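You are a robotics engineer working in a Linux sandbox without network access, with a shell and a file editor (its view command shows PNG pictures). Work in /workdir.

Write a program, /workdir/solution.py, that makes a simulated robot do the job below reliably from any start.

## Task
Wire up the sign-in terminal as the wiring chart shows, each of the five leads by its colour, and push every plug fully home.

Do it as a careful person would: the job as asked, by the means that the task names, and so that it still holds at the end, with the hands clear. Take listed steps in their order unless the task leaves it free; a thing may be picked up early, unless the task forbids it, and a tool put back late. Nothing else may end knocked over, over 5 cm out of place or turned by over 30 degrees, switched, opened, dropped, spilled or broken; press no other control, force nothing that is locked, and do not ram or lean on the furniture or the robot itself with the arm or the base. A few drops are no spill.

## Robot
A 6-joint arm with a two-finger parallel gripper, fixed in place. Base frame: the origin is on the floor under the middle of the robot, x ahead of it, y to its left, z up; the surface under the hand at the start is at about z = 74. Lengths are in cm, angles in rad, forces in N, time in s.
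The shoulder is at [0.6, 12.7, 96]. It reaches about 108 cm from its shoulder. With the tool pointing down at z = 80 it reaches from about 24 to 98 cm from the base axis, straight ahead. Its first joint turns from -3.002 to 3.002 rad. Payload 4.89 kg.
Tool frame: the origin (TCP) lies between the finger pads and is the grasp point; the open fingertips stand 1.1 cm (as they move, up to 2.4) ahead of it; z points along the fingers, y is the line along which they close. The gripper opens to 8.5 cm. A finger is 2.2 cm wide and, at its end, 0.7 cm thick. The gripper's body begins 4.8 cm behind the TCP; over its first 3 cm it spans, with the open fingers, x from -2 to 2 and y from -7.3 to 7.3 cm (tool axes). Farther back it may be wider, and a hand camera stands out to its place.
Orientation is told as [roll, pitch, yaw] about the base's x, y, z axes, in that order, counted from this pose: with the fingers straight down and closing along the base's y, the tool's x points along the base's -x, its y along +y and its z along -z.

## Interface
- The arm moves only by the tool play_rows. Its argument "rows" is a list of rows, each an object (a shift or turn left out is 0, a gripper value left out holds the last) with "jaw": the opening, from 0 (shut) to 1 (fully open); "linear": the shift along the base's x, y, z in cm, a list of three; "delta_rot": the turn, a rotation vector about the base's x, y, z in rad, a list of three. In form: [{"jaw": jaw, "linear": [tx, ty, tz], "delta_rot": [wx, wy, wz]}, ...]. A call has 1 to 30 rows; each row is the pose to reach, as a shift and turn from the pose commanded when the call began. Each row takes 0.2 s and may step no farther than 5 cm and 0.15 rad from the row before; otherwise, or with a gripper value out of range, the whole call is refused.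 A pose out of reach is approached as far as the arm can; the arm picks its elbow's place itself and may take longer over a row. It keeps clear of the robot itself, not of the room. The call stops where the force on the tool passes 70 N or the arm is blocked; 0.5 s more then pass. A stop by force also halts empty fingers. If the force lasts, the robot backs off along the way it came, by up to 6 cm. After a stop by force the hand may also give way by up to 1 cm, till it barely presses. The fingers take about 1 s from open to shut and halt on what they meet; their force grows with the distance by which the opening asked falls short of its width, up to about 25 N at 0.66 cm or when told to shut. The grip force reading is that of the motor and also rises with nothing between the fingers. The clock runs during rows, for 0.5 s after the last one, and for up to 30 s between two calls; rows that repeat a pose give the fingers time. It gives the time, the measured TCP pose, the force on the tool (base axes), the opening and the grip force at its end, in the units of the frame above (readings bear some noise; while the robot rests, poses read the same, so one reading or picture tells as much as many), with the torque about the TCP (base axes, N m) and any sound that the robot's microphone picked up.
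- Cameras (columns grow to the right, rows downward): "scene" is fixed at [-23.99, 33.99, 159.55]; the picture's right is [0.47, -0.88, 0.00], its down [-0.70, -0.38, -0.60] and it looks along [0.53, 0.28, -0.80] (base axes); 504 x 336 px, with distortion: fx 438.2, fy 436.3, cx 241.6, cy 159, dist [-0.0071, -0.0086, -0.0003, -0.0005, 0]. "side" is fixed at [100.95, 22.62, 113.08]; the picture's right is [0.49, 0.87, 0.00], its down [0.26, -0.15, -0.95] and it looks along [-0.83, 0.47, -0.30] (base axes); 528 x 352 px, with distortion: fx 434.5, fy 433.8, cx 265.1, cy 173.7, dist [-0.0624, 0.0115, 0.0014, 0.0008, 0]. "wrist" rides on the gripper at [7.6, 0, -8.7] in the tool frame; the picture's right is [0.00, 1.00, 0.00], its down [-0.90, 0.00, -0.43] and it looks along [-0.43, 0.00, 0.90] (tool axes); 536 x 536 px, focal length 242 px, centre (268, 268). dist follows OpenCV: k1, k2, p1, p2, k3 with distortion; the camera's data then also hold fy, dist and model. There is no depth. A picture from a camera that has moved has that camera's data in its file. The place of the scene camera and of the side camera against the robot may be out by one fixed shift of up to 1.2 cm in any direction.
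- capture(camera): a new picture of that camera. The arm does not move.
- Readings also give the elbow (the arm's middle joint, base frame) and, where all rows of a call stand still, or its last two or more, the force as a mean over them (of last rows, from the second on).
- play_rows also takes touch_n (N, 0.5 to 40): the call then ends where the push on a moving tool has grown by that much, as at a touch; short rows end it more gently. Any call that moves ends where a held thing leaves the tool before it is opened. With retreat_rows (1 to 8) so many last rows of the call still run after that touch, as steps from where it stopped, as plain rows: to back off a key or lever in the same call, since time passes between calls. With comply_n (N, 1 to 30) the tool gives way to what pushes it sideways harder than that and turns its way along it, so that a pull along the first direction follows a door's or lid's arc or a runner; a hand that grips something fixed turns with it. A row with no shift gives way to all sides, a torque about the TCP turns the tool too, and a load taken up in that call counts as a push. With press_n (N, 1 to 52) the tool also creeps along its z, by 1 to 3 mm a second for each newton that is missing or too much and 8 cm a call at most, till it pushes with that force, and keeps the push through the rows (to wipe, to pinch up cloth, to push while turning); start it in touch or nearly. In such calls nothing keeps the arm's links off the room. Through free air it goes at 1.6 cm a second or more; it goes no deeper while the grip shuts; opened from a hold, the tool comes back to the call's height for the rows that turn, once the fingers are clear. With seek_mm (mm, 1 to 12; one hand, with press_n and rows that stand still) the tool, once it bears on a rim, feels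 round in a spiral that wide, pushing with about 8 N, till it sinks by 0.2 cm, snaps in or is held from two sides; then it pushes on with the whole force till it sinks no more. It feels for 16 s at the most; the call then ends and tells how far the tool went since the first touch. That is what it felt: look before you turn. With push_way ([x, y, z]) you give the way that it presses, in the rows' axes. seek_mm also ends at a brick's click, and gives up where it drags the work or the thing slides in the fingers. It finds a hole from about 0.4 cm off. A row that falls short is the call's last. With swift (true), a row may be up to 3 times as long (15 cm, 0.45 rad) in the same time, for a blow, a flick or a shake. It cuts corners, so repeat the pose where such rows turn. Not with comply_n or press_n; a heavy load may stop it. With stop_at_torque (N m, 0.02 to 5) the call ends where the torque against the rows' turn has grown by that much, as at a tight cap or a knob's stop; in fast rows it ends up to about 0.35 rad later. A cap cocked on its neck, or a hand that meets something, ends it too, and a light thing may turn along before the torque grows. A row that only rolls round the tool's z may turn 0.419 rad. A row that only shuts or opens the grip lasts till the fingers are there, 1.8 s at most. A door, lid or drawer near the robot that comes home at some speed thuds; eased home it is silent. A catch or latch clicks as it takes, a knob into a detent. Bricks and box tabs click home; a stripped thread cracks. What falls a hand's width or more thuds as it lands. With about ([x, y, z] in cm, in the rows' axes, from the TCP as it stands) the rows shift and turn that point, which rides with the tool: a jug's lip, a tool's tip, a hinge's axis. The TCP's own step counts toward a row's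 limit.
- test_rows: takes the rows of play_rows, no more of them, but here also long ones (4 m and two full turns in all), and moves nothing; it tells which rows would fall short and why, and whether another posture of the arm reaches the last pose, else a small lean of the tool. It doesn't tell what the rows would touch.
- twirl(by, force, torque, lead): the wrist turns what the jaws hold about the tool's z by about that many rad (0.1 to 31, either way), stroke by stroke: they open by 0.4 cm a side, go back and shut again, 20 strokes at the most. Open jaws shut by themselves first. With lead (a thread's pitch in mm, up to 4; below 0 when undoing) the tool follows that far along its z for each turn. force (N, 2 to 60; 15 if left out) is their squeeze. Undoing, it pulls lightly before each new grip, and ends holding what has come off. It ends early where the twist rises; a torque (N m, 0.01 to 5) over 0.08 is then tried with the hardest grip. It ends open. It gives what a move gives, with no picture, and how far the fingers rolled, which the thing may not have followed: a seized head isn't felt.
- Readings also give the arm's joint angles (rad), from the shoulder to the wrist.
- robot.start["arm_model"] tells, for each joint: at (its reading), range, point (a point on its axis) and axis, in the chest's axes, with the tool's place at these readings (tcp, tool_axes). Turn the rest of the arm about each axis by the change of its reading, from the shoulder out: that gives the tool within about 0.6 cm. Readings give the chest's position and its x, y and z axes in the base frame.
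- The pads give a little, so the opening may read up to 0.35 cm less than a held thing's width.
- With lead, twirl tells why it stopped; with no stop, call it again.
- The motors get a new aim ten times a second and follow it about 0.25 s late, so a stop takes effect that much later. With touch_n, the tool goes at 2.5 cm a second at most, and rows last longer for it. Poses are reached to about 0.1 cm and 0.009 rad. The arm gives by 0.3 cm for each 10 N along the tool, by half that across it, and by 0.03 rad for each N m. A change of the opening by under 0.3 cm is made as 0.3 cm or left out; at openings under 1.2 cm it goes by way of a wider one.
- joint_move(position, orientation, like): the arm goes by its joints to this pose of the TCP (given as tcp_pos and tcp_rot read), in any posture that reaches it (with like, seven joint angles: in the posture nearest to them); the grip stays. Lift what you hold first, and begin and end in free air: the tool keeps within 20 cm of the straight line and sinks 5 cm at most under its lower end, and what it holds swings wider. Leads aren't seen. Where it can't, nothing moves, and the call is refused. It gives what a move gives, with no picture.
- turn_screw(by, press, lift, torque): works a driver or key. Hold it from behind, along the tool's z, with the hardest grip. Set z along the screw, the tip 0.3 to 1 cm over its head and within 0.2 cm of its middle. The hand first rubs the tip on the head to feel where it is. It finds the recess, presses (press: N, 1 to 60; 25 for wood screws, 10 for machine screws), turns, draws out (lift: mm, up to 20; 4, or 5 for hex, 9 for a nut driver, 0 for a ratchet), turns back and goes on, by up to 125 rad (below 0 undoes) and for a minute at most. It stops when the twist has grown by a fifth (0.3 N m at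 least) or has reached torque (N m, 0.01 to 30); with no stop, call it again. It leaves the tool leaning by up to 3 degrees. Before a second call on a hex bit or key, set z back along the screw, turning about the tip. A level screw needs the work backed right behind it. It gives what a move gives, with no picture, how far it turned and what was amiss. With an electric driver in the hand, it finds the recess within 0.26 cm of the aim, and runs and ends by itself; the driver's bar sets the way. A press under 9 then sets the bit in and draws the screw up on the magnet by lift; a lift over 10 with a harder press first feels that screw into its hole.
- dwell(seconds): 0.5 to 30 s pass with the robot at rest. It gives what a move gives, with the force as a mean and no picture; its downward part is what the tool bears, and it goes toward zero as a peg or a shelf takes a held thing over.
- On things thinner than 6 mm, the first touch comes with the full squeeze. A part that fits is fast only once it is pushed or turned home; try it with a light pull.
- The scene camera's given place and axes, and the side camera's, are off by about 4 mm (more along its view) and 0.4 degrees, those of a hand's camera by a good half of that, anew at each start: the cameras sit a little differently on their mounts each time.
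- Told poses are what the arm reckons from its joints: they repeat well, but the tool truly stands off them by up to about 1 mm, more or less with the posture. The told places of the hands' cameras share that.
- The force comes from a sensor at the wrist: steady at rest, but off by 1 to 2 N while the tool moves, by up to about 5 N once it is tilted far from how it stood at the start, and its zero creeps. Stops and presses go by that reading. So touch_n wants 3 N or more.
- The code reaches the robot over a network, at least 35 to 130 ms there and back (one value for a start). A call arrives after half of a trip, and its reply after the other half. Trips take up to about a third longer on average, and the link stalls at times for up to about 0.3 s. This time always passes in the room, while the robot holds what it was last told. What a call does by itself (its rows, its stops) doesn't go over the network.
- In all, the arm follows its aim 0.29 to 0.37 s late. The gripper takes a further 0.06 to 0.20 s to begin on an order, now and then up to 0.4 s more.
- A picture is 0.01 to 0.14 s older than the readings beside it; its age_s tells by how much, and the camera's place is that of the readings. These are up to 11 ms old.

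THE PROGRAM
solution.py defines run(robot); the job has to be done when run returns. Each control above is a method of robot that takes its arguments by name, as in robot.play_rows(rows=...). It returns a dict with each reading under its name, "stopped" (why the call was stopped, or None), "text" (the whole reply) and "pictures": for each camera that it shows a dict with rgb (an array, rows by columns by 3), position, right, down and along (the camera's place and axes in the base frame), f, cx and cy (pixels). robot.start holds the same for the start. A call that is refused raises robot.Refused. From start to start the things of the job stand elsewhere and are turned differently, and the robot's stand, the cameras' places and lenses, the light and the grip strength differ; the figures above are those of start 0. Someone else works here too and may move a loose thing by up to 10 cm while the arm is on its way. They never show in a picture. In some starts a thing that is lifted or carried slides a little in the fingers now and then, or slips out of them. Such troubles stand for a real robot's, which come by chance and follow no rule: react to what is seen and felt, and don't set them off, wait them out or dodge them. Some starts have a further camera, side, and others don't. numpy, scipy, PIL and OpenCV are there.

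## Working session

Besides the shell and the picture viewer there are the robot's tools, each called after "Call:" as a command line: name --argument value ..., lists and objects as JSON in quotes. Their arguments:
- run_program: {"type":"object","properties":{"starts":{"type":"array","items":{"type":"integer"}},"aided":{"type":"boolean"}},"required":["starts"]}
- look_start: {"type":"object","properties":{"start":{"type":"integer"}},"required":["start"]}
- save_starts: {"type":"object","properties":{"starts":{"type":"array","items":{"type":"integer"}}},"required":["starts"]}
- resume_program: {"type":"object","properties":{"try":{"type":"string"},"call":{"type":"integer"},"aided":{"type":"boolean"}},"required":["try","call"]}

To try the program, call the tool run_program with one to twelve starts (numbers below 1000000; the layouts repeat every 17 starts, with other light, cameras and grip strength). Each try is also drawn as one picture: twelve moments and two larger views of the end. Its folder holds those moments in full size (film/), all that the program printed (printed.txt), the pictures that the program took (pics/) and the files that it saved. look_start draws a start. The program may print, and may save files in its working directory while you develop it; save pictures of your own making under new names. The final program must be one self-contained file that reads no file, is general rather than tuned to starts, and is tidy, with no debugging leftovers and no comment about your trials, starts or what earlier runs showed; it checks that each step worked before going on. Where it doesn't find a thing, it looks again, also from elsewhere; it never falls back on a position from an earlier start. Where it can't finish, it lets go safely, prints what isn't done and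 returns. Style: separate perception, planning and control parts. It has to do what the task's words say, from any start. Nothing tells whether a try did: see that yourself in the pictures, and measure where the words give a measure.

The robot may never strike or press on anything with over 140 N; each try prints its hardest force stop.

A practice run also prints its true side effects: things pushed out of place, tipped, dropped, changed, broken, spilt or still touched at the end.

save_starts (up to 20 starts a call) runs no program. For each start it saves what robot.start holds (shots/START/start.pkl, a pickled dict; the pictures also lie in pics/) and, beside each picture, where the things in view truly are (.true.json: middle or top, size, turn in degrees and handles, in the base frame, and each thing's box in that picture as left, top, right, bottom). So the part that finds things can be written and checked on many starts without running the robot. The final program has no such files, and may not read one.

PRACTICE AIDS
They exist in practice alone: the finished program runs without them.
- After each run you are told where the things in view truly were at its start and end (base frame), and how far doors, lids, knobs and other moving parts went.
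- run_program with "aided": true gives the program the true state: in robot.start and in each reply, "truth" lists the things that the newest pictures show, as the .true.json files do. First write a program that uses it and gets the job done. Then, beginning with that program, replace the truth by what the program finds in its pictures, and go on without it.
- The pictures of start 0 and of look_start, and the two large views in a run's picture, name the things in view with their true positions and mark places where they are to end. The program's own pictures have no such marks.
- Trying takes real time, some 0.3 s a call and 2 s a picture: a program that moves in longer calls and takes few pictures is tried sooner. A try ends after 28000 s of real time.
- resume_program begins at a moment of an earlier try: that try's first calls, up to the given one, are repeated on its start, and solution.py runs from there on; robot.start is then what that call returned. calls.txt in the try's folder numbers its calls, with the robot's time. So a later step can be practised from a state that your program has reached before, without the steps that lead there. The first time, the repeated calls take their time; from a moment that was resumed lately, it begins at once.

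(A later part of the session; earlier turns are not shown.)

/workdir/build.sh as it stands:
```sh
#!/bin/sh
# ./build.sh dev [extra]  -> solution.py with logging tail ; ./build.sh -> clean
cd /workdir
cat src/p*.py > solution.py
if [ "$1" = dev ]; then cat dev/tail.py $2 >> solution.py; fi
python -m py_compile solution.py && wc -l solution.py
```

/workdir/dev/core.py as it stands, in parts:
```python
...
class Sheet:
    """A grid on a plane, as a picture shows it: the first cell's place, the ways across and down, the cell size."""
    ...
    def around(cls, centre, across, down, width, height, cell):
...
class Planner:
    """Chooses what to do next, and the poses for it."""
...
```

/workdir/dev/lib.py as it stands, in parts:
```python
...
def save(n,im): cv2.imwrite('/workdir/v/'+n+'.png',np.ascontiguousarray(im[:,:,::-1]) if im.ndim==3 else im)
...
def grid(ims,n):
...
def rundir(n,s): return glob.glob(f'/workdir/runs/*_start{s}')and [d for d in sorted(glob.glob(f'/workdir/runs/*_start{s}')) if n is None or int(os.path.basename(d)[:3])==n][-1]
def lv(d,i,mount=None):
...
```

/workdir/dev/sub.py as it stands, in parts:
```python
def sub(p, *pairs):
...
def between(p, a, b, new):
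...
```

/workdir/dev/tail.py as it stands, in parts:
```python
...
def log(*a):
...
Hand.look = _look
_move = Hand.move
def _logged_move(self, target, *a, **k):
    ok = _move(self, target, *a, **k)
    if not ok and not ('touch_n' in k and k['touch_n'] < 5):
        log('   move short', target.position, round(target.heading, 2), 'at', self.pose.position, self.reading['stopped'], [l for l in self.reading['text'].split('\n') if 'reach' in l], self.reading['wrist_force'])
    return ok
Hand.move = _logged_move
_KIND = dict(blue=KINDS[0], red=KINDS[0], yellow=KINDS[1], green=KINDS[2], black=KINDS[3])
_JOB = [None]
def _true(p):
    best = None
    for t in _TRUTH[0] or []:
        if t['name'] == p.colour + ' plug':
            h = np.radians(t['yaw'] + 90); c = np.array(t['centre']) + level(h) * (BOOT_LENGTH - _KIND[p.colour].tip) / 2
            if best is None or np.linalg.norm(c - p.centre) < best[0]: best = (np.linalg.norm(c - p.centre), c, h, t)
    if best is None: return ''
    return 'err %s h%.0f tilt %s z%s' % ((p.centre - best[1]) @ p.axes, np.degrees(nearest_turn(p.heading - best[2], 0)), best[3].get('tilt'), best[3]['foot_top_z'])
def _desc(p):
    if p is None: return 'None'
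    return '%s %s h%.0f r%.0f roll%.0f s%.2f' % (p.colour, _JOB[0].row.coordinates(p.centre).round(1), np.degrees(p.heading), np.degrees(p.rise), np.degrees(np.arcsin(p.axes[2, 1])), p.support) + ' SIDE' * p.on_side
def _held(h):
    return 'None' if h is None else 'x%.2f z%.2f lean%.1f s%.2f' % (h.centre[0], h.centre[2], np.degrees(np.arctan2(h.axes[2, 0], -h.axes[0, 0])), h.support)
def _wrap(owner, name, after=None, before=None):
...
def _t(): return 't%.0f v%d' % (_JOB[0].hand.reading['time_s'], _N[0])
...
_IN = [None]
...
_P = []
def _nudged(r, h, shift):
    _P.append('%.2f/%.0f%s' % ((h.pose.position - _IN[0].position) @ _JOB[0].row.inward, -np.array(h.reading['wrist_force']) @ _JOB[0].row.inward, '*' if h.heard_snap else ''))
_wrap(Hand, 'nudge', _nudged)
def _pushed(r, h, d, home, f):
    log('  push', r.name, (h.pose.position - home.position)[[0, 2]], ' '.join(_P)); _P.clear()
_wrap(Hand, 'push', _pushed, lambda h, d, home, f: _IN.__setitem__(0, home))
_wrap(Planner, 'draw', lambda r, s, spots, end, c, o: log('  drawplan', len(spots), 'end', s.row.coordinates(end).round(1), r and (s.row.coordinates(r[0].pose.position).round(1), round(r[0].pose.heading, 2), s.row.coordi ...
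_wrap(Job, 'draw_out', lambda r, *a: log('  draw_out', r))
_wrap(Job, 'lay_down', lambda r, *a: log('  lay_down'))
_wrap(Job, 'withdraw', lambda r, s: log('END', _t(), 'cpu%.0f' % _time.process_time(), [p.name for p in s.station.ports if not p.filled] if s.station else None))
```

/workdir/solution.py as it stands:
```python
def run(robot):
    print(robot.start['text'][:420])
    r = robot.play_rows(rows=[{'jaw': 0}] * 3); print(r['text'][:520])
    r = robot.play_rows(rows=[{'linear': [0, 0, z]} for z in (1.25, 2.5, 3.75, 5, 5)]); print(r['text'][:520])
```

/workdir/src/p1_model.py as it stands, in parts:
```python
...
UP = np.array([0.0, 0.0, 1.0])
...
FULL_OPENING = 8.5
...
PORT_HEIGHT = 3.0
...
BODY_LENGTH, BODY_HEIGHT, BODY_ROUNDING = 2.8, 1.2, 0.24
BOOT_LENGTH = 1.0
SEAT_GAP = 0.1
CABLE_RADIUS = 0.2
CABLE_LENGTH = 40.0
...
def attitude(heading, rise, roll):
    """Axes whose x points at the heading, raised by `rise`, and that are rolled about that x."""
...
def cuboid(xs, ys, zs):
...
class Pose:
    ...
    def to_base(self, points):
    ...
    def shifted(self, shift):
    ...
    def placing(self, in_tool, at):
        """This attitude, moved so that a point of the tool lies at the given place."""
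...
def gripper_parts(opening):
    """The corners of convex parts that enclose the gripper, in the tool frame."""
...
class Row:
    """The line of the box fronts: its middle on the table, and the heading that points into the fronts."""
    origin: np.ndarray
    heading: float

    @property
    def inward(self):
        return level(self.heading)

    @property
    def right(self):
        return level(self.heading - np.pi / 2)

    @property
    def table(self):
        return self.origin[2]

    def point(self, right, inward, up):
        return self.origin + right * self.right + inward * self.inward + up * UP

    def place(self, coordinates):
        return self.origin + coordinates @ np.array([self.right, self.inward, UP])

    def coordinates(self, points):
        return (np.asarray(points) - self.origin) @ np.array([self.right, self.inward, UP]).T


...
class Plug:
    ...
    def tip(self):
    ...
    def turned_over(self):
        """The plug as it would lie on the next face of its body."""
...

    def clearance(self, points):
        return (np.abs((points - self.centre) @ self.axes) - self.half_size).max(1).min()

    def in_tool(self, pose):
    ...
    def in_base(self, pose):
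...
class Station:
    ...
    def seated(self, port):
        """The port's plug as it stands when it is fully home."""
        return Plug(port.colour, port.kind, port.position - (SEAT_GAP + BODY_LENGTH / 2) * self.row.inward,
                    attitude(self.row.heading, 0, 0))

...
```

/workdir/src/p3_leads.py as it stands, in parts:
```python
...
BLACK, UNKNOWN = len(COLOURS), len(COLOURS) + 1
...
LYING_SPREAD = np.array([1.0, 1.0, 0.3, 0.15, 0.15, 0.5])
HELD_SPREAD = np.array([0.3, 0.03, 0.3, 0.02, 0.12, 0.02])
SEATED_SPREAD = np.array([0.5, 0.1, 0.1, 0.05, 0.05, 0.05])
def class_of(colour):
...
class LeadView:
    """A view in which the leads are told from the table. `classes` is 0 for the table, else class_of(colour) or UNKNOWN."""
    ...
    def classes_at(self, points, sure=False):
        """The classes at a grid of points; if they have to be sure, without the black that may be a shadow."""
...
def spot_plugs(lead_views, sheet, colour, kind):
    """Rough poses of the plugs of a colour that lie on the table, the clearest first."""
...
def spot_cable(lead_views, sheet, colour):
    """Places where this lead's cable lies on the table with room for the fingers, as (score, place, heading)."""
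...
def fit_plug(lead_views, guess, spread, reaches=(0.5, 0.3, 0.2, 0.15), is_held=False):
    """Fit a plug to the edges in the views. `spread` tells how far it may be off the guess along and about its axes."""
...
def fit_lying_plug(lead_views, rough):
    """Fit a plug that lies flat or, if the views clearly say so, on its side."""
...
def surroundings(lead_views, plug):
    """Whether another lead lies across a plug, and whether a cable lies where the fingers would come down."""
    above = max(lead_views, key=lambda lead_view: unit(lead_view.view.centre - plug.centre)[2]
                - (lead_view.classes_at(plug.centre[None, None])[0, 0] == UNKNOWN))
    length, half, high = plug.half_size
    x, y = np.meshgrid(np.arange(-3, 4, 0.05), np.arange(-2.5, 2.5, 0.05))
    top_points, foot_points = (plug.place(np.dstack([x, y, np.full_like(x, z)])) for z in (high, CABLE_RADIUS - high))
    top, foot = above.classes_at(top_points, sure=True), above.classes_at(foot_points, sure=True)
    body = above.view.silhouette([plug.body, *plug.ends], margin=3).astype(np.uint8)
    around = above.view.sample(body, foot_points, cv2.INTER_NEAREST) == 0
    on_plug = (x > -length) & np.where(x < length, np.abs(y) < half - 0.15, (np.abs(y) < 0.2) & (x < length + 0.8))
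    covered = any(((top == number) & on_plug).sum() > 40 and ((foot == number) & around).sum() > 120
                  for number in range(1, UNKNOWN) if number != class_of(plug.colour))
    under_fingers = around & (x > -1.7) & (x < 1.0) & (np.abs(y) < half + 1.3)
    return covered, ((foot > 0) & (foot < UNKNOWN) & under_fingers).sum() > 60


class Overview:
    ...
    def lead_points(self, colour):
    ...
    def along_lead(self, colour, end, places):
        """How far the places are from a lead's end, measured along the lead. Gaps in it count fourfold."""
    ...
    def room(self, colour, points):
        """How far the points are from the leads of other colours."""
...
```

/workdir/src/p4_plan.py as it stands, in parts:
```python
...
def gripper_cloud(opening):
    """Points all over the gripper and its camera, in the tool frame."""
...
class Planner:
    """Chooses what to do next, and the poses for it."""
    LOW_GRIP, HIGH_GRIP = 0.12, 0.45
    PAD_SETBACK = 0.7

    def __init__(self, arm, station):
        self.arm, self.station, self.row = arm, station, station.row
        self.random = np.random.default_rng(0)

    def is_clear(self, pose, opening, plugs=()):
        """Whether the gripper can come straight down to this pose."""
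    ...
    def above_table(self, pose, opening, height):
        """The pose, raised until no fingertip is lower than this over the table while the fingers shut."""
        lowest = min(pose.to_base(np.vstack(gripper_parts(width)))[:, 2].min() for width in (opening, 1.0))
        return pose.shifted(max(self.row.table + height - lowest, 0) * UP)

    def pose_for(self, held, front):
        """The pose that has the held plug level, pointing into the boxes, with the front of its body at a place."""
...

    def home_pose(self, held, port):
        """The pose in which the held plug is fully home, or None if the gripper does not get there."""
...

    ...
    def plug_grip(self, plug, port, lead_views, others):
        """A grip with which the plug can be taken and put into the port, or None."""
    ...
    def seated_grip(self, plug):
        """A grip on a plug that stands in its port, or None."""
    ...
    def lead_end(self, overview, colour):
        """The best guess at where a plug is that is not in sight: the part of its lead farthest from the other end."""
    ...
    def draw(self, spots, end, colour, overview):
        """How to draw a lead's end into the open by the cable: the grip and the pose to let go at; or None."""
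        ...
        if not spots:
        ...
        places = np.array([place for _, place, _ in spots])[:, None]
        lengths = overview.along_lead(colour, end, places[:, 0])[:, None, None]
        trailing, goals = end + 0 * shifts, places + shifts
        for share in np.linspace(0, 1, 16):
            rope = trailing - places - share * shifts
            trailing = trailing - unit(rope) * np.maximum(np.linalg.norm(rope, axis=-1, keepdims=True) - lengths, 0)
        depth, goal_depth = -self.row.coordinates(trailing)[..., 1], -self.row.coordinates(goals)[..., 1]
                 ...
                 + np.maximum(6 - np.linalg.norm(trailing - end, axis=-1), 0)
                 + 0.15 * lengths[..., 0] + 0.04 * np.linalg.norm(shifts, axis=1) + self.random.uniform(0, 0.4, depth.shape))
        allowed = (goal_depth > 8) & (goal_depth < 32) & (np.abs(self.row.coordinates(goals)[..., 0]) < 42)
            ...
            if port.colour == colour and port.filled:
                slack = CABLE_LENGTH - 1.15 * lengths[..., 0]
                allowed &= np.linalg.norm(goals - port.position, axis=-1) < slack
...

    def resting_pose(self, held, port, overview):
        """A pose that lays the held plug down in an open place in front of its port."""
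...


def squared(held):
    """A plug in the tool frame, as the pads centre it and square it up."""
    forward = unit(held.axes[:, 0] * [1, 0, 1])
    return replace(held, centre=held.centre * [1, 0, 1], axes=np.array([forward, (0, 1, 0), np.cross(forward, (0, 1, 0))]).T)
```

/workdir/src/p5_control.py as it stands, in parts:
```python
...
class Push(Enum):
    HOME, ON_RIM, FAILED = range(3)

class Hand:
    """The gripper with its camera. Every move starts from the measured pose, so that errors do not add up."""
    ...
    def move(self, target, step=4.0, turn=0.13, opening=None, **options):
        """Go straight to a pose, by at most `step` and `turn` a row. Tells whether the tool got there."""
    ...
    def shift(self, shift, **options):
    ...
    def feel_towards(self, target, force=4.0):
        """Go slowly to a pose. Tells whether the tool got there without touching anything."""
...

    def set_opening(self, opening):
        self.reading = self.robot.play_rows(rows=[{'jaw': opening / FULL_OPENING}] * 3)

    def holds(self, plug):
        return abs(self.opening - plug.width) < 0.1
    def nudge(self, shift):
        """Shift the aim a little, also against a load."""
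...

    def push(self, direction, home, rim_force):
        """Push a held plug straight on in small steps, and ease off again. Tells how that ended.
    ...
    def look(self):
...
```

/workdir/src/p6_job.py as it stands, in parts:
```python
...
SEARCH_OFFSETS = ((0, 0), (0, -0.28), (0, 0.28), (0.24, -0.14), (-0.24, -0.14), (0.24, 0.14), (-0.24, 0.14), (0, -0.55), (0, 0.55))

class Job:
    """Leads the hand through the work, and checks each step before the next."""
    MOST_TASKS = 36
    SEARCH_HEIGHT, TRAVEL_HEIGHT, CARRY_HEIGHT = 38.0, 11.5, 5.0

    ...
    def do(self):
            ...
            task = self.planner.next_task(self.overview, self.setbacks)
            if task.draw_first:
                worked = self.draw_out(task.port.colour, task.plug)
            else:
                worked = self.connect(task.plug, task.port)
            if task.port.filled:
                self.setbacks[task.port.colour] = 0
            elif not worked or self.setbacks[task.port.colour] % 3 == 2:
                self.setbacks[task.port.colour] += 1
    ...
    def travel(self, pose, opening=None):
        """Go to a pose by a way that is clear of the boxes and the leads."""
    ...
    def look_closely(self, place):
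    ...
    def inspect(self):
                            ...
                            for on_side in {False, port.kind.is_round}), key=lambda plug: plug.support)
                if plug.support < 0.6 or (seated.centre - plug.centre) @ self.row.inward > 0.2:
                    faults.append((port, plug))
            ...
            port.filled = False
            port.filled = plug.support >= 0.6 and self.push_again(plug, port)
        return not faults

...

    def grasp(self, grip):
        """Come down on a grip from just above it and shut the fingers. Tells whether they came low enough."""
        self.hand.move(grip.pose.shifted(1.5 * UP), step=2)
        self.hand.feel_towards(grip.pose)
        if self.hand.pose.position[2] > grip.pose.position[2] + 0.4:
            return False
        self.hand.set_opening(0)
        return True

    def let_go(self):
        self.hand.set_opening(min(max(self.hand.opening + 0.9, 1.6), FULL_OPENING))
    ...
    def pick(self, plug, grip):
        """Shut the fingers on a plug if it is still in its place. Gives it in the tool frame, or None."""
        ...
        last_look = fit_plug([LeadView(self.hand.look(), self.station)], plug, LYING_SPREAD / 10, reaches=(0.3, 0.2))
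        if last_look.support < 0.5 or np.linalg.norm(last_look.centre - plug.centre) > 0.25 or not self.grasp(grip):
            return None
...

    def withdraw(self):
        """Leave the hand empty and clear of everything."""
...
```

```bash
cd /workdir && for s in 0 3 9 12; do grep inspect runs/016_start$s/log.txt | awk '{printf "%s ", $0; print ""}' | sed -E 's/ +/ /g; s/ err.*//; s/inspect//' | tr '\n' ';'; echo; done; grep -h "push HOME" runs/016_start3/log.txt | cut -c1-220
```

```text
  blue False [ 0.13 0.06 -0.1 ] s1.00;  red False [ 0.11 -0.07 -0.15] s1.00;  blue False [ 0.08 -0.03 0.12] s0.97;  red False [ 0.09 -0.02 0.15] s0.90;  green False [0.12 0. 0.05] s1.00;  green True [ 0.08 -0.03 0.06] s0.75;  yellow False [ 0.11 -0.04 0.16] s0.94;  black False [0.07 0.03 0.01] s1.00;  black True [0.05 0.03 0.03] s1.00;  green False [ 0.1 -0.02 0.09] s1.00;  green True [ 0.09 -0.01 0.11] s0.99;  yellow False [0.16 0.03 0.02] s1.00;  black False [ 0.09 -0. -0.02] s0.88;  black True [ 0.07 -0.05 -0.05] s0.87;
  blue False [ 0.13 0.03 -0.06] s1.00;  red False [ 0.1 -0.06 -0. ] s1.00;  blue False [ 0.11 -0.01 0.05] s0.92;  red False [ 0.12 -0.03 0.09] s0.96;  green False [ 0.05 -0.01 -0.01] s1.00;  green True [ 0. -0.05 0.04] s0.72;  yellow False [ 0.14 -0.1 0.01] s0.90;  black False [ 0.14 0.01 -0.04] s1.00;  black True [ 0.12 -0. -0.02] s0.99;  green False [ 0.17 -0.03 0.06] s1.00;  green True [ 0.14 -0.02 0.09] s1.00;  yellow False [0.11 0.02 0.07] s0.92;  black False [0.09 0.03 0.02] s0.84;  black True [ 0.05 -0.02 -0. ] s0.85;
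  blue False [ 0.13 0.02 -0.03] s1.00;  red False [ 0.13 -0.05 -0.01] s1.00;  blue False [0.14 0.01 0.02] s0.93;  red False [ 0.17 -0.02 0.02] s0.85;  green False [ 0.14 0.04 -0. ] s0.05;  green True [-0.01 0.09 -0. ] s0.18;  yellow False [ 0.14 -0.09 0.02] s0.92;  black False [ 0.11 -0. -0.02] s1.00;  black True [ 0.1 -0. 0. ] s1.00;  green False [-0. -0.01 0.01] s0.97;  green True [-0.03 -0.01 0.04] s0.96;  yellow False [ 0.26 -0.03 -0.02] s0.97;  black False [ 0.1 -0.01 0.03] s1.00;  black True [0.06 0.01 0.04] s0.98;
  blue False [0.07 0.02 0. ] s1.00;  red False [ 0.12 -0.05 0. ] s1.00;  blue False [ 0.13 -0.01 0.02] s0.99;  red False [ 0.13 -0.02 0.08] s0.94;  green False [0.12 0.01 0.03] s0.99;  green True [ 0.06 -0. 0.12] s0.95;  yellow False [ 0.14 -0.06 0.03] s0.95;  black False [ 0.14 0.02 -0.1 ] s1.00;  black True [ 0.12 0.02 -0.07] s1.00;  green False [0.16 0.01 0. ] s0.77;  green True [ 0.13 -0.06 -0.05] s0.96;  yellow False [ 0.19 -0.08 0.03] s0.97;  black False [ 0.11 -0.04 -0. ] s0.88;  black True [ 0.07 -0.05 -0. ] s0.85;
  push HOME [0.03 0.01] -1.46/-0 -1.40/-0 -1.27/-0 -1.15/-0 -1.05/1 -1.00/2 -0.86/3 -0.78/5 -0.62/2 -0.51/4 -0.46/5 -0.44/7 -0.38/9 -0.30/12 -0.27/13 0.09/8* 0.17/10 0.17/12 0.17/15 0.18/18 0.16/8
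  push HOME [ 0.01 -0.  ] -1.49/-0 -1.38/-0 -1.22/-0 -1.13/-0 -1.05/1 -0.98/3 -0.88/5 -0.81/6 -0.58/3 -0.52/6 -0.49/7 -0.41/9 -0.37/11 -0.31/13 -0.27/15 0.06/8* 0.11/10 0.12/14 0.13/19 0.11/8
  push HOME [0.01 0.06] -1.19/-0 -1.06/-0 -0.96/-0 -0.88/2 -0.75/3 -0.70/3 -0.65/5 -0.64/9 -0.49/9 -0.49/9 -0.42/12 -0.37/14 -0.32/15 0.04/9* 0.05/13 0.06/15 0.06/19 0.06/9
  push HOME [ 0.03 -0.01] -1.14/1 -1.06/0 -0.90/0 -0.85/2 -0.70/3 -0.63/4 -0.58/7 -0.46/7 -0.41/9 -0.37/11 -0.32/13 -0.26/15 0.04/8* 0.12/10 0.13/14 0.14/17 0.12/7
  push HOME [0.07 0.03] -1.39/0 -1.32/0 -1.15/-0 -1.03/0 -0.98/2 -0.91/3 -0.81/5 -0.77/6 -0.55/4 -0.50/6 -0.46/9 -0.42/10 -0.35/12 -0.33/13 -0.26/16 0.12/9* 0.13/11 0.14/14 0.15/17 0.14/11
  push HOME [0.04 0.04] -1.44/-0 -1.34/0 -1.20/-0 -1.09/-0 -0.95/0 -0.88/2 -0.81/3 -0.70/5 -0.67/6 -0.44/4 -0.39/6 -0.34/9 -0.32/10 -0.22/13 -0.18/14 0.14/8* 0.23/10 0.23/11 0.25/15 0.27/19 0.24/8
  push HOME [ 0.01 -0.01] -1.03/0 -0.94/0 -0.83/0 -0.70/2 -0.66/2 -0.56/5 -0.49/7 -0.47/8 -0.36/10 -0.31/11 -0.25/14 -0.22/15 0.12/8* 0.17/10 0.18/15 0.19/19 0.17/8
  push HOME [-0.01  0.01] -1.04/0 -0.92/-0 -0.84/-0 -0.73/1 -0.64/3 -0.59/4 -0.50/7 -0.49/7 -0.39/8 -0.31/11 -0.26/13 0.07/7* 0.15/8 0.17/12 0.18/15 0.19/19 0.17/8
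  push HOME [0.01 0.05] -1.06/0 -0.95/0 -0.83/1 -0.78/2 -0.65/4 -0.57/6 -0.55/8 -0.45/8 -0.41/11 -0.34/13 -0.29/15 0.04/8* 0.09/10 0.10/14 0.11/19 0.08/7
  push HOME [0.02 0.03] -1.12/1 -1.00/0 -0.88/1 -0.69/1 -0.61/2 -0.58/3 -0.51/6 -0.48/8 -0.35/9 -0.31/10 -0.27/13 -0.22/14 0.10/8* 0.19/9 0.21/14 0.22/19 0.20/8
```

```bash
cd /workdir/dev && cat > ed1.py <<'EOF'
from sub import *
sub('src/p1_model.py', "SEAT_GAP = 0.1\n", "",
    "port.position - (SEAT_GAP + BODY_LENGTH / 2) * self.row.inward", "port.position - BODY_LENGTH / 2 * self.row.inward",
    "    def clearance(self, points):\n        return (np.abs(", '''    def pitched(self, angle):
        """The plug with its body lowered by turning it about the middle of its tip."""
        pivot = np.array([(BODY_LENGTH + self.kind.tip) / 2, 0, 0])
        axes = self.axes @ attitude(0, angle, 0)
        return replace(self, centre=self.place(pivot) - axes @ pivot, axes=axes)

    def clearance(self, points):\n        return (np.abs(''',
    '''    @property
    def half_size(self):''', '''    @property
    def fits_port(self):
        return self.kind.is_round or not self.on_side

    @property
    def half_size(self):''')

sub('src/p3_leads.py', "HELD_SPREAD = np.array([0.3, 0.03, 0.3, 0.02, 0.12, 0.02])", "HELD_SPREAD = np.array([0.4, 0.1, 0.25, 0.03, 0.12, 0.03])",
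    "np.arange(-3, 4, 0.05), np.arange(-2.5, 2.5, 0.05))", "np.arange(-5, 4, 0.05), np.arange(-2.5, 2.5, 0.05))")
between('src/p3_leads.py', "    on_plug = (x > -length)", "    under_fingers", '''    on_plug = (x > -length) & np.where(x < length, np.abs(y) < half - 0.15, (np.abs(y) < 0.2) & (x < length + 0.8))
    on_neck = (x > -length - 2.5) & (x < -length) & (np.abs(y) < 0.15)
    covered = any((((top == number) & on_plug).sum() > 40 or ((neck == number) & on_neck).sum() > 30)
                  and ((foot == number) & around).sum() > 120
                  for number in range(1, UNKNOWN) if number != class_of(plug.colour))
''')
between('src/p3_leads.py', "    top_points, foot_points = (plug", "    body = above", '''    top_points, neck_points, foot_points = (plug.place(np.dstack([x, y, np.full_like(x, z)]))
                                            for z in (high, CABLE_RADIUS, CABLE_RADIUS - high))
    top, neck, foot = (above.classes_at(points, sure=True) for points in (top_points, neck_points, foot_points))
''')
sub('src/p3_leads.py', "Whether another lead lies across a plug, and", "Whether another lead lies across a plug or its neck, and")

sub('src/p4_plan.py', "        self.random = np.random.default_rng(0)\n", "        self.random = np.random.default_rng(0)\n        self.cable_grips_tried = []\n",
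    "    PAD_SETBACK = 0.7\n", "    PAD_SETBACK = 0.7\n    CARRY_HEIGHT = 5.0\n    TOPPLE_ROLL = 0.9\n",
    "lowest = min(pose.to_base(np.vstack(gripper_parts(width)))[:, 2].min() for width in (opening, 1.0))",
    "lowest = min(pose.to_base(gripper_cloud(round(width, 1)))[:, 2].min() for width in (opening, 1.0))",
    "until no fingertip is lower", "until no part of the gripper is lower",
    '''    def home_pose(self''', '''    def stand_off(self, held, port):
        """The pose in which the held plug waits in front of its port."""
        return self.pose_for(held, port.position - 9 * self.row.inward + (self.CARRY_HEIGHT - PORT_HEIGHT) * UP)

    def home_pose(self''',
    "        lengths = overview.along_lead(colour, end, places[:, 0])[:, None, None]\n",
    "        along = overview.along_lead(colour, end, places[:, 0])[:, None]\n        lengths = np.minimum(along, 1.25 * np.linalg.norm(places - end, axis=-1))\n        tried = sum(np.linalg.norm(places - place, axis=-1) < 2 for place in self.cable_grips_tried)\n",
    "keepdims=True) - lengths, 0)", "keepdims=True) - lengths[..., None], 0)",
    "+ 0.15 * lengths[..., 0] + 0.04", "+ 1.5 * tried + 0.15 * lengths + 0.04",
    "slack = CABLE_LENGTH - 1.15 * lengths[..., 0]", "slack = np.maximum(CABLE_LENGTH - 1.15 * along, np.linalg.norm(places - port.position, axis=-1) - 1)")
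between('src/p4_plan.py', "    def resting_pose", "\n\ndef squared", '''    def place_on_lead(self, overview, colour, end):
        """Some place on a lead, a short way from its end."""
        points = overview.lead_points(colour)
        points = points[np.abs(np.linalg.norm(points - end, axis=1) - 13) < 8]
        return self.random.choice(points) if len(points) else end

    def resting_pose(self, held, port, overview):
        """A pose that lays the held plug down in an open place in front of its port; askew if it has to tip over."""
        right = self.row.coordinates(port.position)[0]
        places = self.row.place(cuboid(right - np.sign(right) * np.arange(0, 10), np.arange(-20, -9), (held.height / 2 + 0.1,)))
        place = places[np.minimum(overview.room(port.colour, places), 3).argmax()]
        upright = self.pose_for(held, place + BODY_LENGTH / 2 * self.row.inward)
        rolls = () if held.fits_port else (-self.TOPPLE_ROLL, self.TOPPLE_ROLL)
        askew = [self.above_table(replace(upright, roll=roll).placing(held.centre, place), 3.0, self.HIGH_GRIP) for roll in rolls]
        return next((pose for pose in askew if self.is_clear(pose, 3.0)), self.above_table(upright, 3.0, self.LOW_GRIP))
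''')

sub('src/p5_control.py', "HOME, ON_RIM, FAILED = range(3)", "HOME, ON_RIM, JAMMED, FAILED = range(4)")
between('src/p5_control.py', "    def set_opening", "    def holds", '''    def draw_towards(self, target):
        """Go to a pose with a lead in the fingers. Tells whether the tool got there without the lead catching."""
        return self.move(target, step=1, turn=0.1, touch_n=6)

    def set_opening(self, *openings):
        """Take the fingers through these openings to the last one. Tells whether no force stopped that."""
        self.reading = self.robot.play_rows(rows=[{'jaw': opening / FULL_OPENING} for opening in (*openings, *openings[-1:] * 2)])
        return not self.reading['stopped']

    def shut(self):
        """Shut the fingers slowly, so that they do not ride up hard on a cable."""
        return self.set_opening(*np.arange(self.opening - 0.35, 0.9, -0.35), 0)

''')
between('src/p5_control.py', "    def push(self", "    @property\n    def heard_snap", '''    def push(self, held, seated, rim_force):
        """Push the held plug straight on to its seat in small steps, and ease off again. Tells how that ended.

        A socket gives way as the force grows and ends with a snap; its rim does not give at all."""
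        direction = seated.axes[:, 0]
        at_rest, outcome = self.reading['wrist_force'] @ direction, None
        light_depth, snapped = -np.inf, False
        while outcome is None:
            self.nudge(0.12 * direction)
            depth = (self.pose.to_base(held.front) - seated.front) @ direction
            force = at_rest - self.reading['wrist_force'] @ direction
            snapped = snapped or self.heard_snap
            light_depth = depth if force < 6.5 else light_depth
            if snapped:
                outcome = Push.HOME if force > 16 or depth > 0.7 else None
            elif depth > 0.7 or self.reading['stopped']:
                outcome = Push.FAILED
            elif force > rim_force and depth - light_depth < 0.09 and depth < 0.4 - held.kind.tip:
                outcome = Push.ON_RIM
            elif force > rim_force + 13:
                outcome = Push.ON_RIM if depth < 0.4 - held.kind.tip else Push.JAMMED
        self.nudge(-self.GIVE * force * direction)
        return outcome

''')

sub('src/p6_job.py', "\n\n\nclass Job:", "\nSEARCH_PITCHES = (0, 0.06, -0.06, 0.12, -0.12)\n\n\nclass Job:",
    "SEARCH_HEIGHT, TRAVEL_HEIGHT, CARRY_HEIGHT = 38.0, 11.5, 5.0", "SEARCH_HEIGHT, TRAVEL_HEIGHT = 38.0, 11.5",
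    "if plug.support < 0.6 or (seated", "if plug.support < 0.45 or (seated",
    "            port.filled = plug.support >= 0.6 and self.push_again(plug, port)\n", "            if plug.support >= 0.45:\n                self.push_again(plug, port)\n",
    "MOST_TASKS = 36", "MOST_TASKS = 45")
between('src/p6_job.py', "    def grasp(self", "    def let_go", '''    def grasp(self, grip):
        """Come down on a grip from just above it and shut the fingers. Tells whether nothing was in their way."""
        self.hand.move(grip.pose.shifted(1.5 * UP), step=2)
        self.hand.feel_towards(grip.pose)
        return self.hand.pose.position[2] < grip.pose.position[2] + 0.4 and self.hand.shut()

''')
between('src/p6_job.py', "        if last_look.support < 0.5", "    def withdraw", '''        if last_look.support < 0.5 or np.linalg.norm(last_look.centre - plug.centre) > 0.25:
            return None
        if self.grasp(grip):
            plug = min(plug, plug.turned_over(), key=lambda plug: abs(plug.width - self.hand.opening))
            if self.hand.holds(plug):
                return squared(plug.in_tool(self.hand.pose))
        self.let_go()
        return None

    def examine(self, rough, port):
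        """Measure a loose plug from close by. Gives the plug and a grip on it; either may be None."""
        lead_views = self.look_closely(rough.centre)
        sheet = Sheet.around(rough.centre, self.row.right, -self.row.inward, 12, 12, 0.1)
        plugs = spot_plugs(lead_views, sheet, rough.colour, rough.kind)
        if not plugs:
            return None, None
        plug = fit_lying_plug(lead_views, min(plugs, key=lambda plug: np.linalg.norm(plug.centre - rough.centre)))
        others = [other for other in self.overview.plugs if other is not rough]
        return plug, self.planner.plug_grip(plug, port, lead_views, others) if plug.support > 0.6 else None

    def connect(self, rough, port):
        """Pick a loose plug and put it into its port; draw it into the open if it does not lie free."""
        plug, grip = self.examine(rough, port)
        if grip:
            held = self.pick(plug, grip)
            if held is None:
                return
            if (self.hand.draw_towards(grip.pose.shifted(self.planner.CARRY_HEIGHT * UP))
                    and self.hand.draw_towards(self.planner.stand_off(held, port))):
                self.plug_in(held, port)
                return
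            if not self.put_back(grip, held):
                return
        if plug:
            self.draw_out(plug.colour, plug)

    def put_back(self, grip, held):
        """Put a plug back where it was picked. Tells whether it was still in the fingers."""
        is_held = self.hand.shut() and self.hand.holds(held)
        if is_held:
            self.hand.move(grip.pose.shifted((self.hand.pose.position - grip.pose.position) @ UP * UP), step=1, turn=0.1)
            self.hand.feel_towards(grip.pose.shifted(0.2 * UP))
        self.let_go()
        return is_held

    def plug_in(self, held, port):
        """Push the held plug home from in front of its port; lay it down if that fails."""
        for rim_force in (12, 18) if held.fits_port else ():
            held = self.measure_held(held)
            if held.support < 0.5:
                break
            port.filled = self.insert(held, port, rim_force)
            if port.filled or not self.hand.holds(held):
                break
            self.hand.move(self.planner.stand_off(held, port), step=1)
        if self.hand.opening > 0.2 and not port.filled:
            pose = self.planner.resting_pose(held, port, self.overview)
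            if self.hand.draw_towards(pose.shifted(3 * UP)):
                self.hand.feel_towards(pose)
        self.let_go()

    def measure_held(self, held):
        """How the plug sits in the fingers now."""
        plug = fit_plug([LeadView(self.hand.look(), self.station)], held.in_base(self.hand.pose), HELD_SPREAD, is_held=True)
        return squared(plug.in_tool(self.hand.pose))

    def insert(self, held, port, rim_force):
        """Try round the port while the tip meets its rim, and other pitches while it jams. Tells whether it is home."""
        inward, seated = self.row.inward, self.station.seated(port)
        homes = [home for pitch in SEARCH_PITCHES if (home := self.planner.home_pose(held.pitched(pitch), port))]
        offsets, outcome = [right * self.row.right + up * UP for right, up in SEARCH_OFFSETS], None
        if not (homes and self.hand.draw_towards(homes[0].shifted(-(held.kind.tip + 2) * inward))):
            return False
        while homes and offsets and outcome != Push.FAILED:
            self.hand.move(homes[0].shifted(offsets[0] - (held.kind.tip + 0.4) * inward), step=0.4)
            outcome = self.hand.push(held, seated, rim_force) if self.hand.holds(held) else Push.FAILED
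            if outcome == Push.HOME:
                return True
            self.hand.shift(-(0.5 if outcome == Push.ON_RIM else held.kind.tip) * inward, step=0.25)
            (offsets if outcome == Push.ON_RIM else homes).pop(0)
        self.hand.shift(-2.5 * inward, step=0.4)
        return False

    def push_again(self, plug, port):
        """Push home a plug that stands out of its port; if it does not go, take it out and put it in anew."""
        grip = self.planner.seated_grip(plug)
        held = grip and self.pick(plug, grip)
        if held is None:
            return
        port.filled = self.hand.push(held, self.station.seated(port), 12) == Push.HOME
        if port.filled:
            self.let_go()
        else:
            self.hand.shift(-3 * self.row.inward, step=0.4)
            self.hand.move(self.planner.stand_off(held, port), step=1)
            self.plug_in(held, port)

    def draw_out(self, colour, plug):
        """Draw a plug into the open by its cable. Tells whether the cable was moved."""
        end = plug.centre if plug else self.planner.lead_end(self.overview, colour)
        if end is None:
            return False
        sheet = replace(self.overview.sheet, corner=self.overview.sheet.corner - (BODY_HEIGHT / 2 - CABLE_RADIUS) * UP)
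        plan = self.planner.draw(spot_cable(self.overview.lead_views, sheet, colour), end, colour, self.overview)
        place = plan[0].pose.position if plan else self.planner.place_on_lead(self.overview, colour, end)
        place = self.row.point(*self.row.coordinates(place)[:2], CABLE_RADIUS)
        sheet = Sheet.around(place, self.row.right, -self.row.inward, 20, 16, 0.08)
        plan = self.planner.draw(spot_cable(self.look_closely(place), sheet, colour), end, colour, self.overview)
        if plan is None:
            return False
        grip, goal = plan
        self.planner.cable_grips_tried.append(grip.pose.position * [1, 1, 0] + place * UP)
        moved = (self.travel(grip.pose.shifted(6 * UP), grip.opening) and self.grasp(grip) and self.hand.opening > 0.05
                 and self.hand.shift(1.5 * UP, step=1) and self.hand.draw_towards(goal.shifted(1.5 * UP)))
        if moved:
            self.hand.feel_towards(goal.shifted(0.4 * UP))
        self.let_go()
        return moved

''')
sub('src/p6_job.py', '''            if task.draw_first:
                worked = self.draw_out(task.port.colour, task.plug)
            else:
                worked = self.connect(task.plug, task.port)
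''', '''            drawn = task.draw_first and self.draw_out(task.port.colour, task.plug)
            if not task.draw_first:
                self.connect(task.plug, task.port)
''', "elif not worked or", "elif not drawn or")

between('dev/tail.py', "_move = Hand.move", "_KIND =", '''_move = Hand.move
def _logged_move(self, target, *a, **k):
    ok = _move(self, target, *a, **k)
    if not ok and not ('touch_n' in k and k['touch_n'] < 5):
        log('   move short', _t(), target.position, round(target.heading, 2), 'at', self.pose.position, round(self.pose.heading, 2), (self.reading['stopped'] or '')[:80], [l for l in self.reading['text'].split('\\n') if 'reach' in l], self.reading['wrist_force'])
    return ok
Hand.move = _logged_move
class _Spy:
    def __init__(self, robot): self._r = robot
    def __getattr__(self, n): return getattr(self._r, n)
    def play_rows(self, **k):
        r = self._r.play_rows(**k)
        if r['stopped'] and 'limit' in r['stopped']: log('   STOP t%.0f' % r['time_s'], r['stopped'][:80], k['rows'][-1].keys())
        for l in r['text'].split('\\n'):
            if l.startswith('heard') and 'snap' not in l: log('   t%.0f' % r['time_s'], l[:100])
        return r
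_hand_init = Hand.__init__
Hand.__init__ = lambda s, robot: _hand_init(s, _Spy(robot))
''')
between('dev/tail.py', "_P = []", "_wrap(Planner, 'draw'", '''_P = []
def _nudged(r, h, shift):
    _P.append('%.2f/%.0f%s' % ((h.pose.to_base(_IN[0][0].front) - _IN[0][1].front) @ _JOB[0].row.inward, -np.array(h.reading['wrist_force']) @ _JOB[0].row.inward, '*' if h.heard_snap else ''))
_wrap(Hand, 'nudge', _nudged)
def _pushed(r, h, held, seated, f):
    p = held.in_base(h.pose)
    log('  push', r.name, (p.front - seated.front)[[0, 2]], 'r%.0f' % np.degrees(p.rise), ' '.join(x for x in _P if not x.endswith(('/0', '/-0', '/1', '/-1')))); _P.clear()
_wrap(Hand, 'push', _pushed, lambda h, held, seated, f: _IN.__setitem__(0, (held, seated)))
''')
sub('dev/tail.py', "_wrap(Job, 'lay_down', lambda r, *a: log('  lay_down'))", "_wrap(Planner, 'resting_pose', lambda r, *a: log('  lay_down roll', r.roll))\n_wrap(Job, 'put_back', lambda r, *a: log('  put_back', r))\n_wrap(Job, 'push_again', lambda r, s, p, port: log('  push_again', port.name, port.filled))")
EOF
python ed1.py && cd .. && ./build.sh dev && cd dev && sed -i 's/^for sp in .*/for sp in ([.3,.03,.3,.02,.12,.02],[.4,.1,.25,.03,.12,.03],[.6,.1,.25,.03,.12,.03],[.6,.1,.6,.03,.12,.03],[.4,.1,.15,.03,.12,.03]):/' t8.py && python t8.py
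```

```text
1585 solution.py
74
[0.3, 0.03, 0.3, 0.02, 0.12, 0.02] rise,tip y,z,guess rise,z,s [-0.37  0.07 -0.04 -0.11 -0.01  0.98] [1.18 0.07 0.08 1.89 0.13 0.07] [5.32 0.31 0.3  6.05 0.44 1.  ]
[0.4, 0.1, 0.25, 0.03, 0.12, 0.03] rise,tip y,z,guess rise,z,s [-0.37  0.06 -0.04 -0.11 -0.01  0.98] [1.18 0.07 0.08 1.89 0.13 0.07] [5.34 0.21 0.29 6.05 0.44 1.  ]
[0.6, 0.1, 0.25, 0.03, 0.12, 0.03] rise,tip y,z,guess rise,z,s [-0.37  0.06 -0.04 -0.11 -0.01  0.98] [1.18 0.07 0.08 1.89 0.13 0.07] [5.32 0.22 0.29 6.05 0.44 1.  ]
[0.6, 0.1, 0.6, 0.03, 0.12, 0.03] rise,tip y,z,guess rise,z,s [-0.14  0.09 -0.05 -0.11 -0.01  0.98] [1.15 0.08 0.09 1.89 0.13 0.07] [4.16 0.31 0.31 6.05 0.44 1.  ]
[0.4, 0.1, 0.15, 0.03, 0.12, 0.03] rise,tip y,z,guess rise,z,s [-0.46  0.05 -0.03 -0.11 -0.01  0.98] [1.24 0.07 0.08 1.89 0.13 0.07] [5.92 0.24 0.28 6.05 0.44 1.  ]
```

```bash
cd /workdir && cat > dev/e3.py <<'EOF'
_LAST = ['']
_wrap(None, 'fit_lying_plug', lambda r, lvs, g: _LAST.__setitem__(0, _true(r)))
_COUNT = dict(red=0, yellow=0)
_plug_in = Job.plug_in
class _Flat(Plug):
    fits_port = False
def _toppling(self, held, port):
    flipped = ' h-17' in _LAST[0] or ' h17' in _LAST[0] or 'h180' in _LAST[0] or 'h-180' in _LAST[0]
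    Planner.TOPPLE_ROLL = 0.9
    if held.colour in _COUNT and not held.on_side and not flipped and _COUNT[held.colour] < 3:
        _COUNT[held.colour] += 1
        held = _Flat(held.colour, held.kind, held.centre, held.axes, held.support, held.on_side)
        Planner.TOPPLE_ROLL = 1.15
    _plug_in(self, held, port)
Job.plug_in = _toppling
_next = Planner.next_task
Planner.next_task = lambda s, o, sb: _next(s, o, {c: 0 if c in _COUNT else 30 for c in sb})
Job.MOST_TASKS = 14
EOF
./build.sh dev dev/e3.py
```

```text
1603 solution.py
```

Call:
run_program --starts '[3]' --aided true

```text
start 3: the program ran to its end; ended at 842 s after 500 calls; force stops 0; side effects: none; picture: runs/020_start3/film.png
truly, at the start (base frame, cm): blue lead middle [30.6, 53.9, 74.2]; blue plug middle [52.8, 53.4, 74.6], turned -90.0 degrees; blue plug middle [8.5, 53.6, 74.6], turned 95.0 degrees; red lead middle [27.2, 46.0, 74.2]; red plug middle [5.1, 46.9, 74.6], turned 88.0 degrees; red plug middle [49.3, 45.1, 74.6], turned -92.0 degrees; green lead middle [32.3, 61.7, 74.2]; green plug middle [54.7, 61.7, 74.6], turned -90.0 degrees; green plug middle [9.9, 61.7, 74.6], turned 90.0 degrees; yellow lead middle [43.7, 54.2, 74.4]; yellow plug middle [22.3, 49.7, 74.6], turned 87.0 degrees; yellow plug middle [64.8, 60.9, 74.6], turned -77.0 degrees; black lead middle [22.7, 59.8, 74.2]; black plug middle [44.9, 59.6, 74.6], turned -86.0 degrees; black plug middle [0.7, 61.8, 74.6], turned 83.0 degrees
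truly, at the end (base frame, cm): blue lead middle [21.6, 55.3, 74.9]; blue plug middle [43.2, 52.3, 74.6], turned -78.0 degrees; blue plug middle [4.5, 65.5, 77.0], turned 0.0 degrees; red lead middle [26.6, 52.7, 75.2]; red plug middle [16.6, 65.5, 77.0], turned -179.0 degrees; red plug middle [36.6, 61.5, 74.6], turned 165.0 degrees; green lead middle [41.3, 56.3, 75.3]; green plug middle [54.3, 65.8, 77.0], turned 0.0 degrees; green plug middle [36.0, 65.8, 77.0], turned 0.0 degrees; yellow lead middle [49.5, 55.6, 75.6]; yellow plug middle [40.8, 65.7, 77.0], turned 0.0 degrees; yellow plug middle [62.8, 65.7, 77.0], turned 0.0 degrees; black lead middle [18.5, 50.3, 74.3]; black plug middle [38.0, 58.1, 74.6], turned -56.0 degrees; black plug middle [0.5, 55.8, 74.6], turned 39.0 degrees; wiring chart middle [31.2, 89.4, 88.7], turned -2.0 degrees
Not done (too many attempts). Ports without their plug: PRINTER, POWER, POWER PACK
```

```bash
cd /workdir && tail -n +4 runs/020_start3/log.txt | grep -vE "^  (last|pick x|inspect)" | sed -E 's/[ ]+/ /g' | cut -c1-210
```

```text
TASK t63 v16 NETWORK BOX connect yellow [28.6 -5.9 0.6] h13 r-0 roll2 s1.00 seen 10 of 10 setbacks 90
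 close yellow [28.5 -5.9 0.5] h14 r-0 roll11 s0.97 err [ 0.06 0.13 -0.09] h1 tilt 90 z[74.0, 75.2] cov/beside [0, 0]
 grasp True lean0.32 roll0.00 open2.6 dz0.04 w 1.39 26.3
 lay_down roll -1.15
TASK t109 v22 NETWORK BOX connect yellow [ 32.3 -23.7 0.7] h-10 r-0 roll1 s0.95 seen 10 of 10 setbacks 90
 close yellow [ 32.3 -23.7 0.6] h-11 r5 roll7 s0.98 err [-0.03 0.02 0.02] h-2 tilt 90 z[74.0, 75.2] cov/beside [0, 0]
 grasp True lean0.42 roll0.00 open2.6 dz-0.01 w 1.39 26.7
 lay_down roll -1.15
TASK t161 v28 NETWORK BOX connect yellow [ 31.4 -24.2 0.6] h-16 r0 roll-9 s1.00 seen 10 of 10 setbacks 90
 close yellow [ 31.4 -24.1 0.5] h-15 r-1 roll-29 s0.99 SIDE err [-0.01 0.12 -0.04] h0 tilt 90 z[74.0, 75.2] cov/beside [0, 0]
 grasp True lean0.31 roll0.00 open2.4 dz0.02 w 1.39 26.1
 lay_down roll -1.15
TASK t211 v34 NETWORK BOX connect yellow [ 32. -23.1 0.6] h2 r0 roll10 s1.00 seen 10 of 10 setbacks 90
 close yellow [ 32. -23.1 0.6] h2 r0 roll1 s0.85 err [-0. 0.03 0.05] h0 tilt 90 z[74.0, 75.2] cov/beside [0, 0]
 grasp True lean0.33 roll0.00 open2.6 dz-0.00 w 1.39 26.3
 held t243 v39 x-0.41 z2.49 lean20.2 s1.00 err [ 0.12 -0.03 0.01] h-0 tilt 90 z[78.4, 79.6] rise -1 w 1.39
 push HOME [ 0.03 -0.05] r-1 -0.85/3 -0.76/5 -0.72/6 -0.51/4 -0.46/6 -0.39/9 -0.36/10 -0.34/12 -0.24/15 -0.23/16 0.14/9* 0.14/13 0.15/17 0.15/7
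 insert True
TASK t281 v41 NET connect yellow [ -8.9 -17.3 0.7] h180 r-0 roll7 s1.00 seen 9 of 9 setbacks 90
 close yellow [ -8.9 -17.2 0.6] h-180 r2 roll-6 s0.99 err [-0.02 -0.07 0.02] h0 tilt 90 z[74.0, 75.2] cov/beside [0, 0]
 grasp True lean0.36 roll0.00 open2.6 dz-0.02 w 1.39 26.8
 held t312 v46 x-0.37 z2.52 lean21.7 s1.00 err [ 0.06 0.06 -0.06] h0 tilt 88 z[78.3, 79.6] rise -3 w 1.39
 push HOME [ 0.04 -0.06] r-0 -1.07/2 -0.90/4 -0.88/4 -0.65/2 -0.61/4 -0.53/6 -0.50/8 -0.45/11 -0.43/12 -0.40/14 0.02/8* 0.05/9 0.07/12 0.06/16 0.06/20 0.05/9
 insert True
TASK t350 v48 CARD READER connect red [-31.2 -20. 0.6] h178 r-1 roll6 s1.00 seen 8 of 8 setbacks 90
 close red [-31.2 -20.1 0.6] h178 r1 roll-1 s1.00 err [ 0.06 -0.07 0.04] h0 tilt 90 z[74.0, 75.2] cov/beside [0, 0]
 grasp True lean0.34 roll0.00 open2.9 dz0.07 w 1.71 17.6
 lay_down roll -1.15
TASK t399 v54 CARD READER connect red [-20.3 -18.8 0.6] h101 r2 roll9 s0.98 seen 8 of 8 setbacks 90
 close red [-20.2 -19.4 0.9] h101 r-1 roll1 s1.00 SIDE err [0.03 0.08 0.13] h53 tilt 90 z[74.0, 75.7] cov/beside [0, 0]
 grasp True lean0.32 roll0.00 open2.4 dz0.04 w 1.19 26.6
 lay_down roll -0.9
TASK t444 v60 CARD READER connect red [-20.2 -19.4 0.6] h106 r-1 roll3 s1.00 seen 8 of 8 setbacks 90
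 close red [-20.2 -19.4 0.7] h106 r-1 roll3 s1.00 err [0.16 0.02 0.09] h180 tilt 90 z[74.0, 75.2] cov/beside [0, 0]
 grasp True lean0.32 roll0.00 open2.9 dz0.01 w 1.68 23.8
 held t470 v65 x-0.33 z2.47 lean19.8 s1.00 err [0.09 0.02 0.05] h180 tilt 91 z[78.3, 79.5] rise -1 w 1.68
 push HOME [0.04 0.02] r-0 -0.78/4 -0.74/7 -0.73/8 -0.62/9 -0.56/11 -0.51/14 -0.19/7* -0.07/9 -0.07/12 -0.06/15 -0.06/19 -0.06/8
 insert True
TASK t504 v67 READER connect red [ 13.9 -24.1 0.6] h-10 r-0 roll4 s0.98 seen 7 of 7 setbacks 90
 close red [ 13.9 -24.1 0.6] h-9 r1 roll-1 s1.00 err [0.11 0.09 0.01] h180 tilt 90 z[74.0, 75.2] cov/beside [0, 0]
 grasp True lean0.34 roll0.00 open2.9 dz-0.01 w 1.68 25.6
 held t539 v72 x-0.39 z2.52 lean19.5 s1.00 err [ 0.17 -0.03 -0.04] h-180 tilt 89 z[78.3, 79.6] rise -1 w 1.71
 push HOME [ 0. -0.02] r-0 -0.74/2 -0.68/4 -0.62/6 -0.60/7 -0.53/8 -0.46/11 -0.41/13 -0.05/7* 0.04/8 0.05/12 0.06/15 0.06/19 0.05/8
 insert True
TASK t573 v74 POWER DRAW black [-35.6 -5.1 0.5] h173 r-2 roll-6 s1.00 seen 6 of 6 setbacks 90
 drawplan 15 end [-35.6 -5.1 0.5] (([-30.3, -5.8, 2.6]), (2.97), ([-33.2, -16.4, 2.6]), (1.77))
 drawplan 8 end [-35.6 -5.1 0.5] (([-30.2, -5.9, 2.6]), (2.97), ([-33. , -16.5, 2.6]), (1.77))
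 grasp True lean0.15 roll-0.00 open1.6 dz-0.01 w 0.32 26.9
 draw_out True
TASK t613 v79 DOOR CHIME connect green [18.3 -5.2 0.6] h1 r-2 roll6 s1.00 seen 6 of 6 setbacks 90
 close green [18.3 -5.3 0.6] h0 r0 roll1 s0.95 err [-0.01 -0. 0.05] h0 tilt 90 z[74.0, 75.2] cov/beside [0, 0]
 grasp True lean0.34 roll0.00 open2.1 dz0.00 w 1.39 26.8
 held t642 v84 x-0.33 z2.51 lean20.6 s0.95 err [ 0.01 -0.04 0. ] h1 tilt 90 z[78.4, 79.6] rise -1 w 1.39
 push HOME [-0. -0.04] r-1 -1.12/2 -1.01/4 -0.97/4 -0.88/6 -0.68/3 -0.58/6 -0.54/7 -0.50/8 -0.48/10 -0.41/13 -0.38/14 -0.03/9* 0.02/9 0.05/14 0.05/16 0.06/19 0.05/12
 insert True
TASK t680 v86 CHIME DRAW green [-19.7 -5.6 0.6] h165 r-1 roll-1 s1.00 seen 5 of 5 setbacks 90
 drawplan 10 end [-19.7 -5.6 0.6] (([-15. , -6.9, 2.5]), (2.79), ([ 0.6, -22.5, 2.5]), (2.3))
 drawplan 6 end [-19.7 -5.6 0.6] (([-14.9, -7. , 2.5]), (2.79), ([ 0.7, -22.5, 2.5]), (2.3))
 grasp True lean0.00 roll-0.00 open1.6 dz-0.00 w 0.35 26.6
 move short t708 v89 [36.88 44.51 77.98] 2.3 at [32.36 49.12 78.03] 2.45 stopped in row 5: the force on the tool changed by as much as was asked; the com [] [-1.0, 1.5, -0.2]
 draw_out False
 t713 heard: pop
TASK t719 v91 CHIME connect green [ -7.8 -14.6 0.7] h136 r-1 roll-5 s1.00 seen 5 of 5 setbacks 90
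 close green [ -7.8 -14.6 0.7] h136 r-3 roll-3 s1.00 err [ 0.01 -0.07 0.07] h-0 tilt 88 z[73.9, 75.4] cov/beside [0, 1]
 grasp True lean0.17 roll0.00 open2.6 dz0.02 w 1.39 26.5
 held t745 v96 x-0.39 z2.52 lean12.7 s0.87 err [ 0.05 -0.03 -0.01] h1 tilt 91 z[78.3, 79.6] rise -0 w 1.39
 push HOME [ 0. -0.03] r-0 -1.18/3 -1.09/3 -0.96/4 -0.75/3 -0.64/3 -0.60/5 -0.56/8 -0.53/9 -0.48/11 -0.39/12 -0.37/15 -0.01/9* 0.04/11 0.05/13 0.05/17 0.05/10
 insert True
TASK t783 v98 BADGE PRINTER connect blue [-21.7 -13.6 0.6] h163 r-1 roll-1 s1.00 seen 4 of 4 setbacks 90
 close blue [-21.7 -13.7 0.6] h164 r1 roll-6 s1.00 err [-0.02 -0.06 0.05] h1 tilt 90 z[74.0, 75.2] cov/beside [0, 0]
 grasp True lean0.34 roll0.00 open2.9 dz-0.03 w 1.68 23.6
 held t810 v103 x-0.36 z2.48 lean19.6 s1.00 err [0.08 0.01 0. ] h-0 tilt 89 z[78.4, 79.6] rise -1 w 1.71
 push HOME [-0. -0.01] r-1 -0.85/2 -0.75/3 -0.66/6 -0.64/8 -0.53/9 -0.48/10 -0.45/12 -0.42/15 -0.01/8* 0.03/11 0.03/12 0.02/15 0.02/20 0.02/10
 insert True
END t842 v104 cpu93 ['PRINTER', 'POWER', 'POWER PACK']
```

```bash
cd /workdir/dev && python -c "
from lib import *
d=rundir(20,3)
save('a',grid([lv(d,i).rgb[60:460] for i in (85,90)],2))
"; awk '$2>695 && $2<720' ../runs/020_start3/calls.txt | tr '\n' ';'
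```

```text
404 695.8 s play_rows;405 697.5 s play_rows;406 699.1 s play_rows;407 700.4 s play_rows;408 705.9 s play_rows;409 708.3 s play_rows;410 710.0 s play_rows;411 712.3 s play_rows;412 713.4 s play_rows;413 715.8 s play_rows;414 715.9 s capture;415 719.1 s play_rows;416 719.2 s capture;
```

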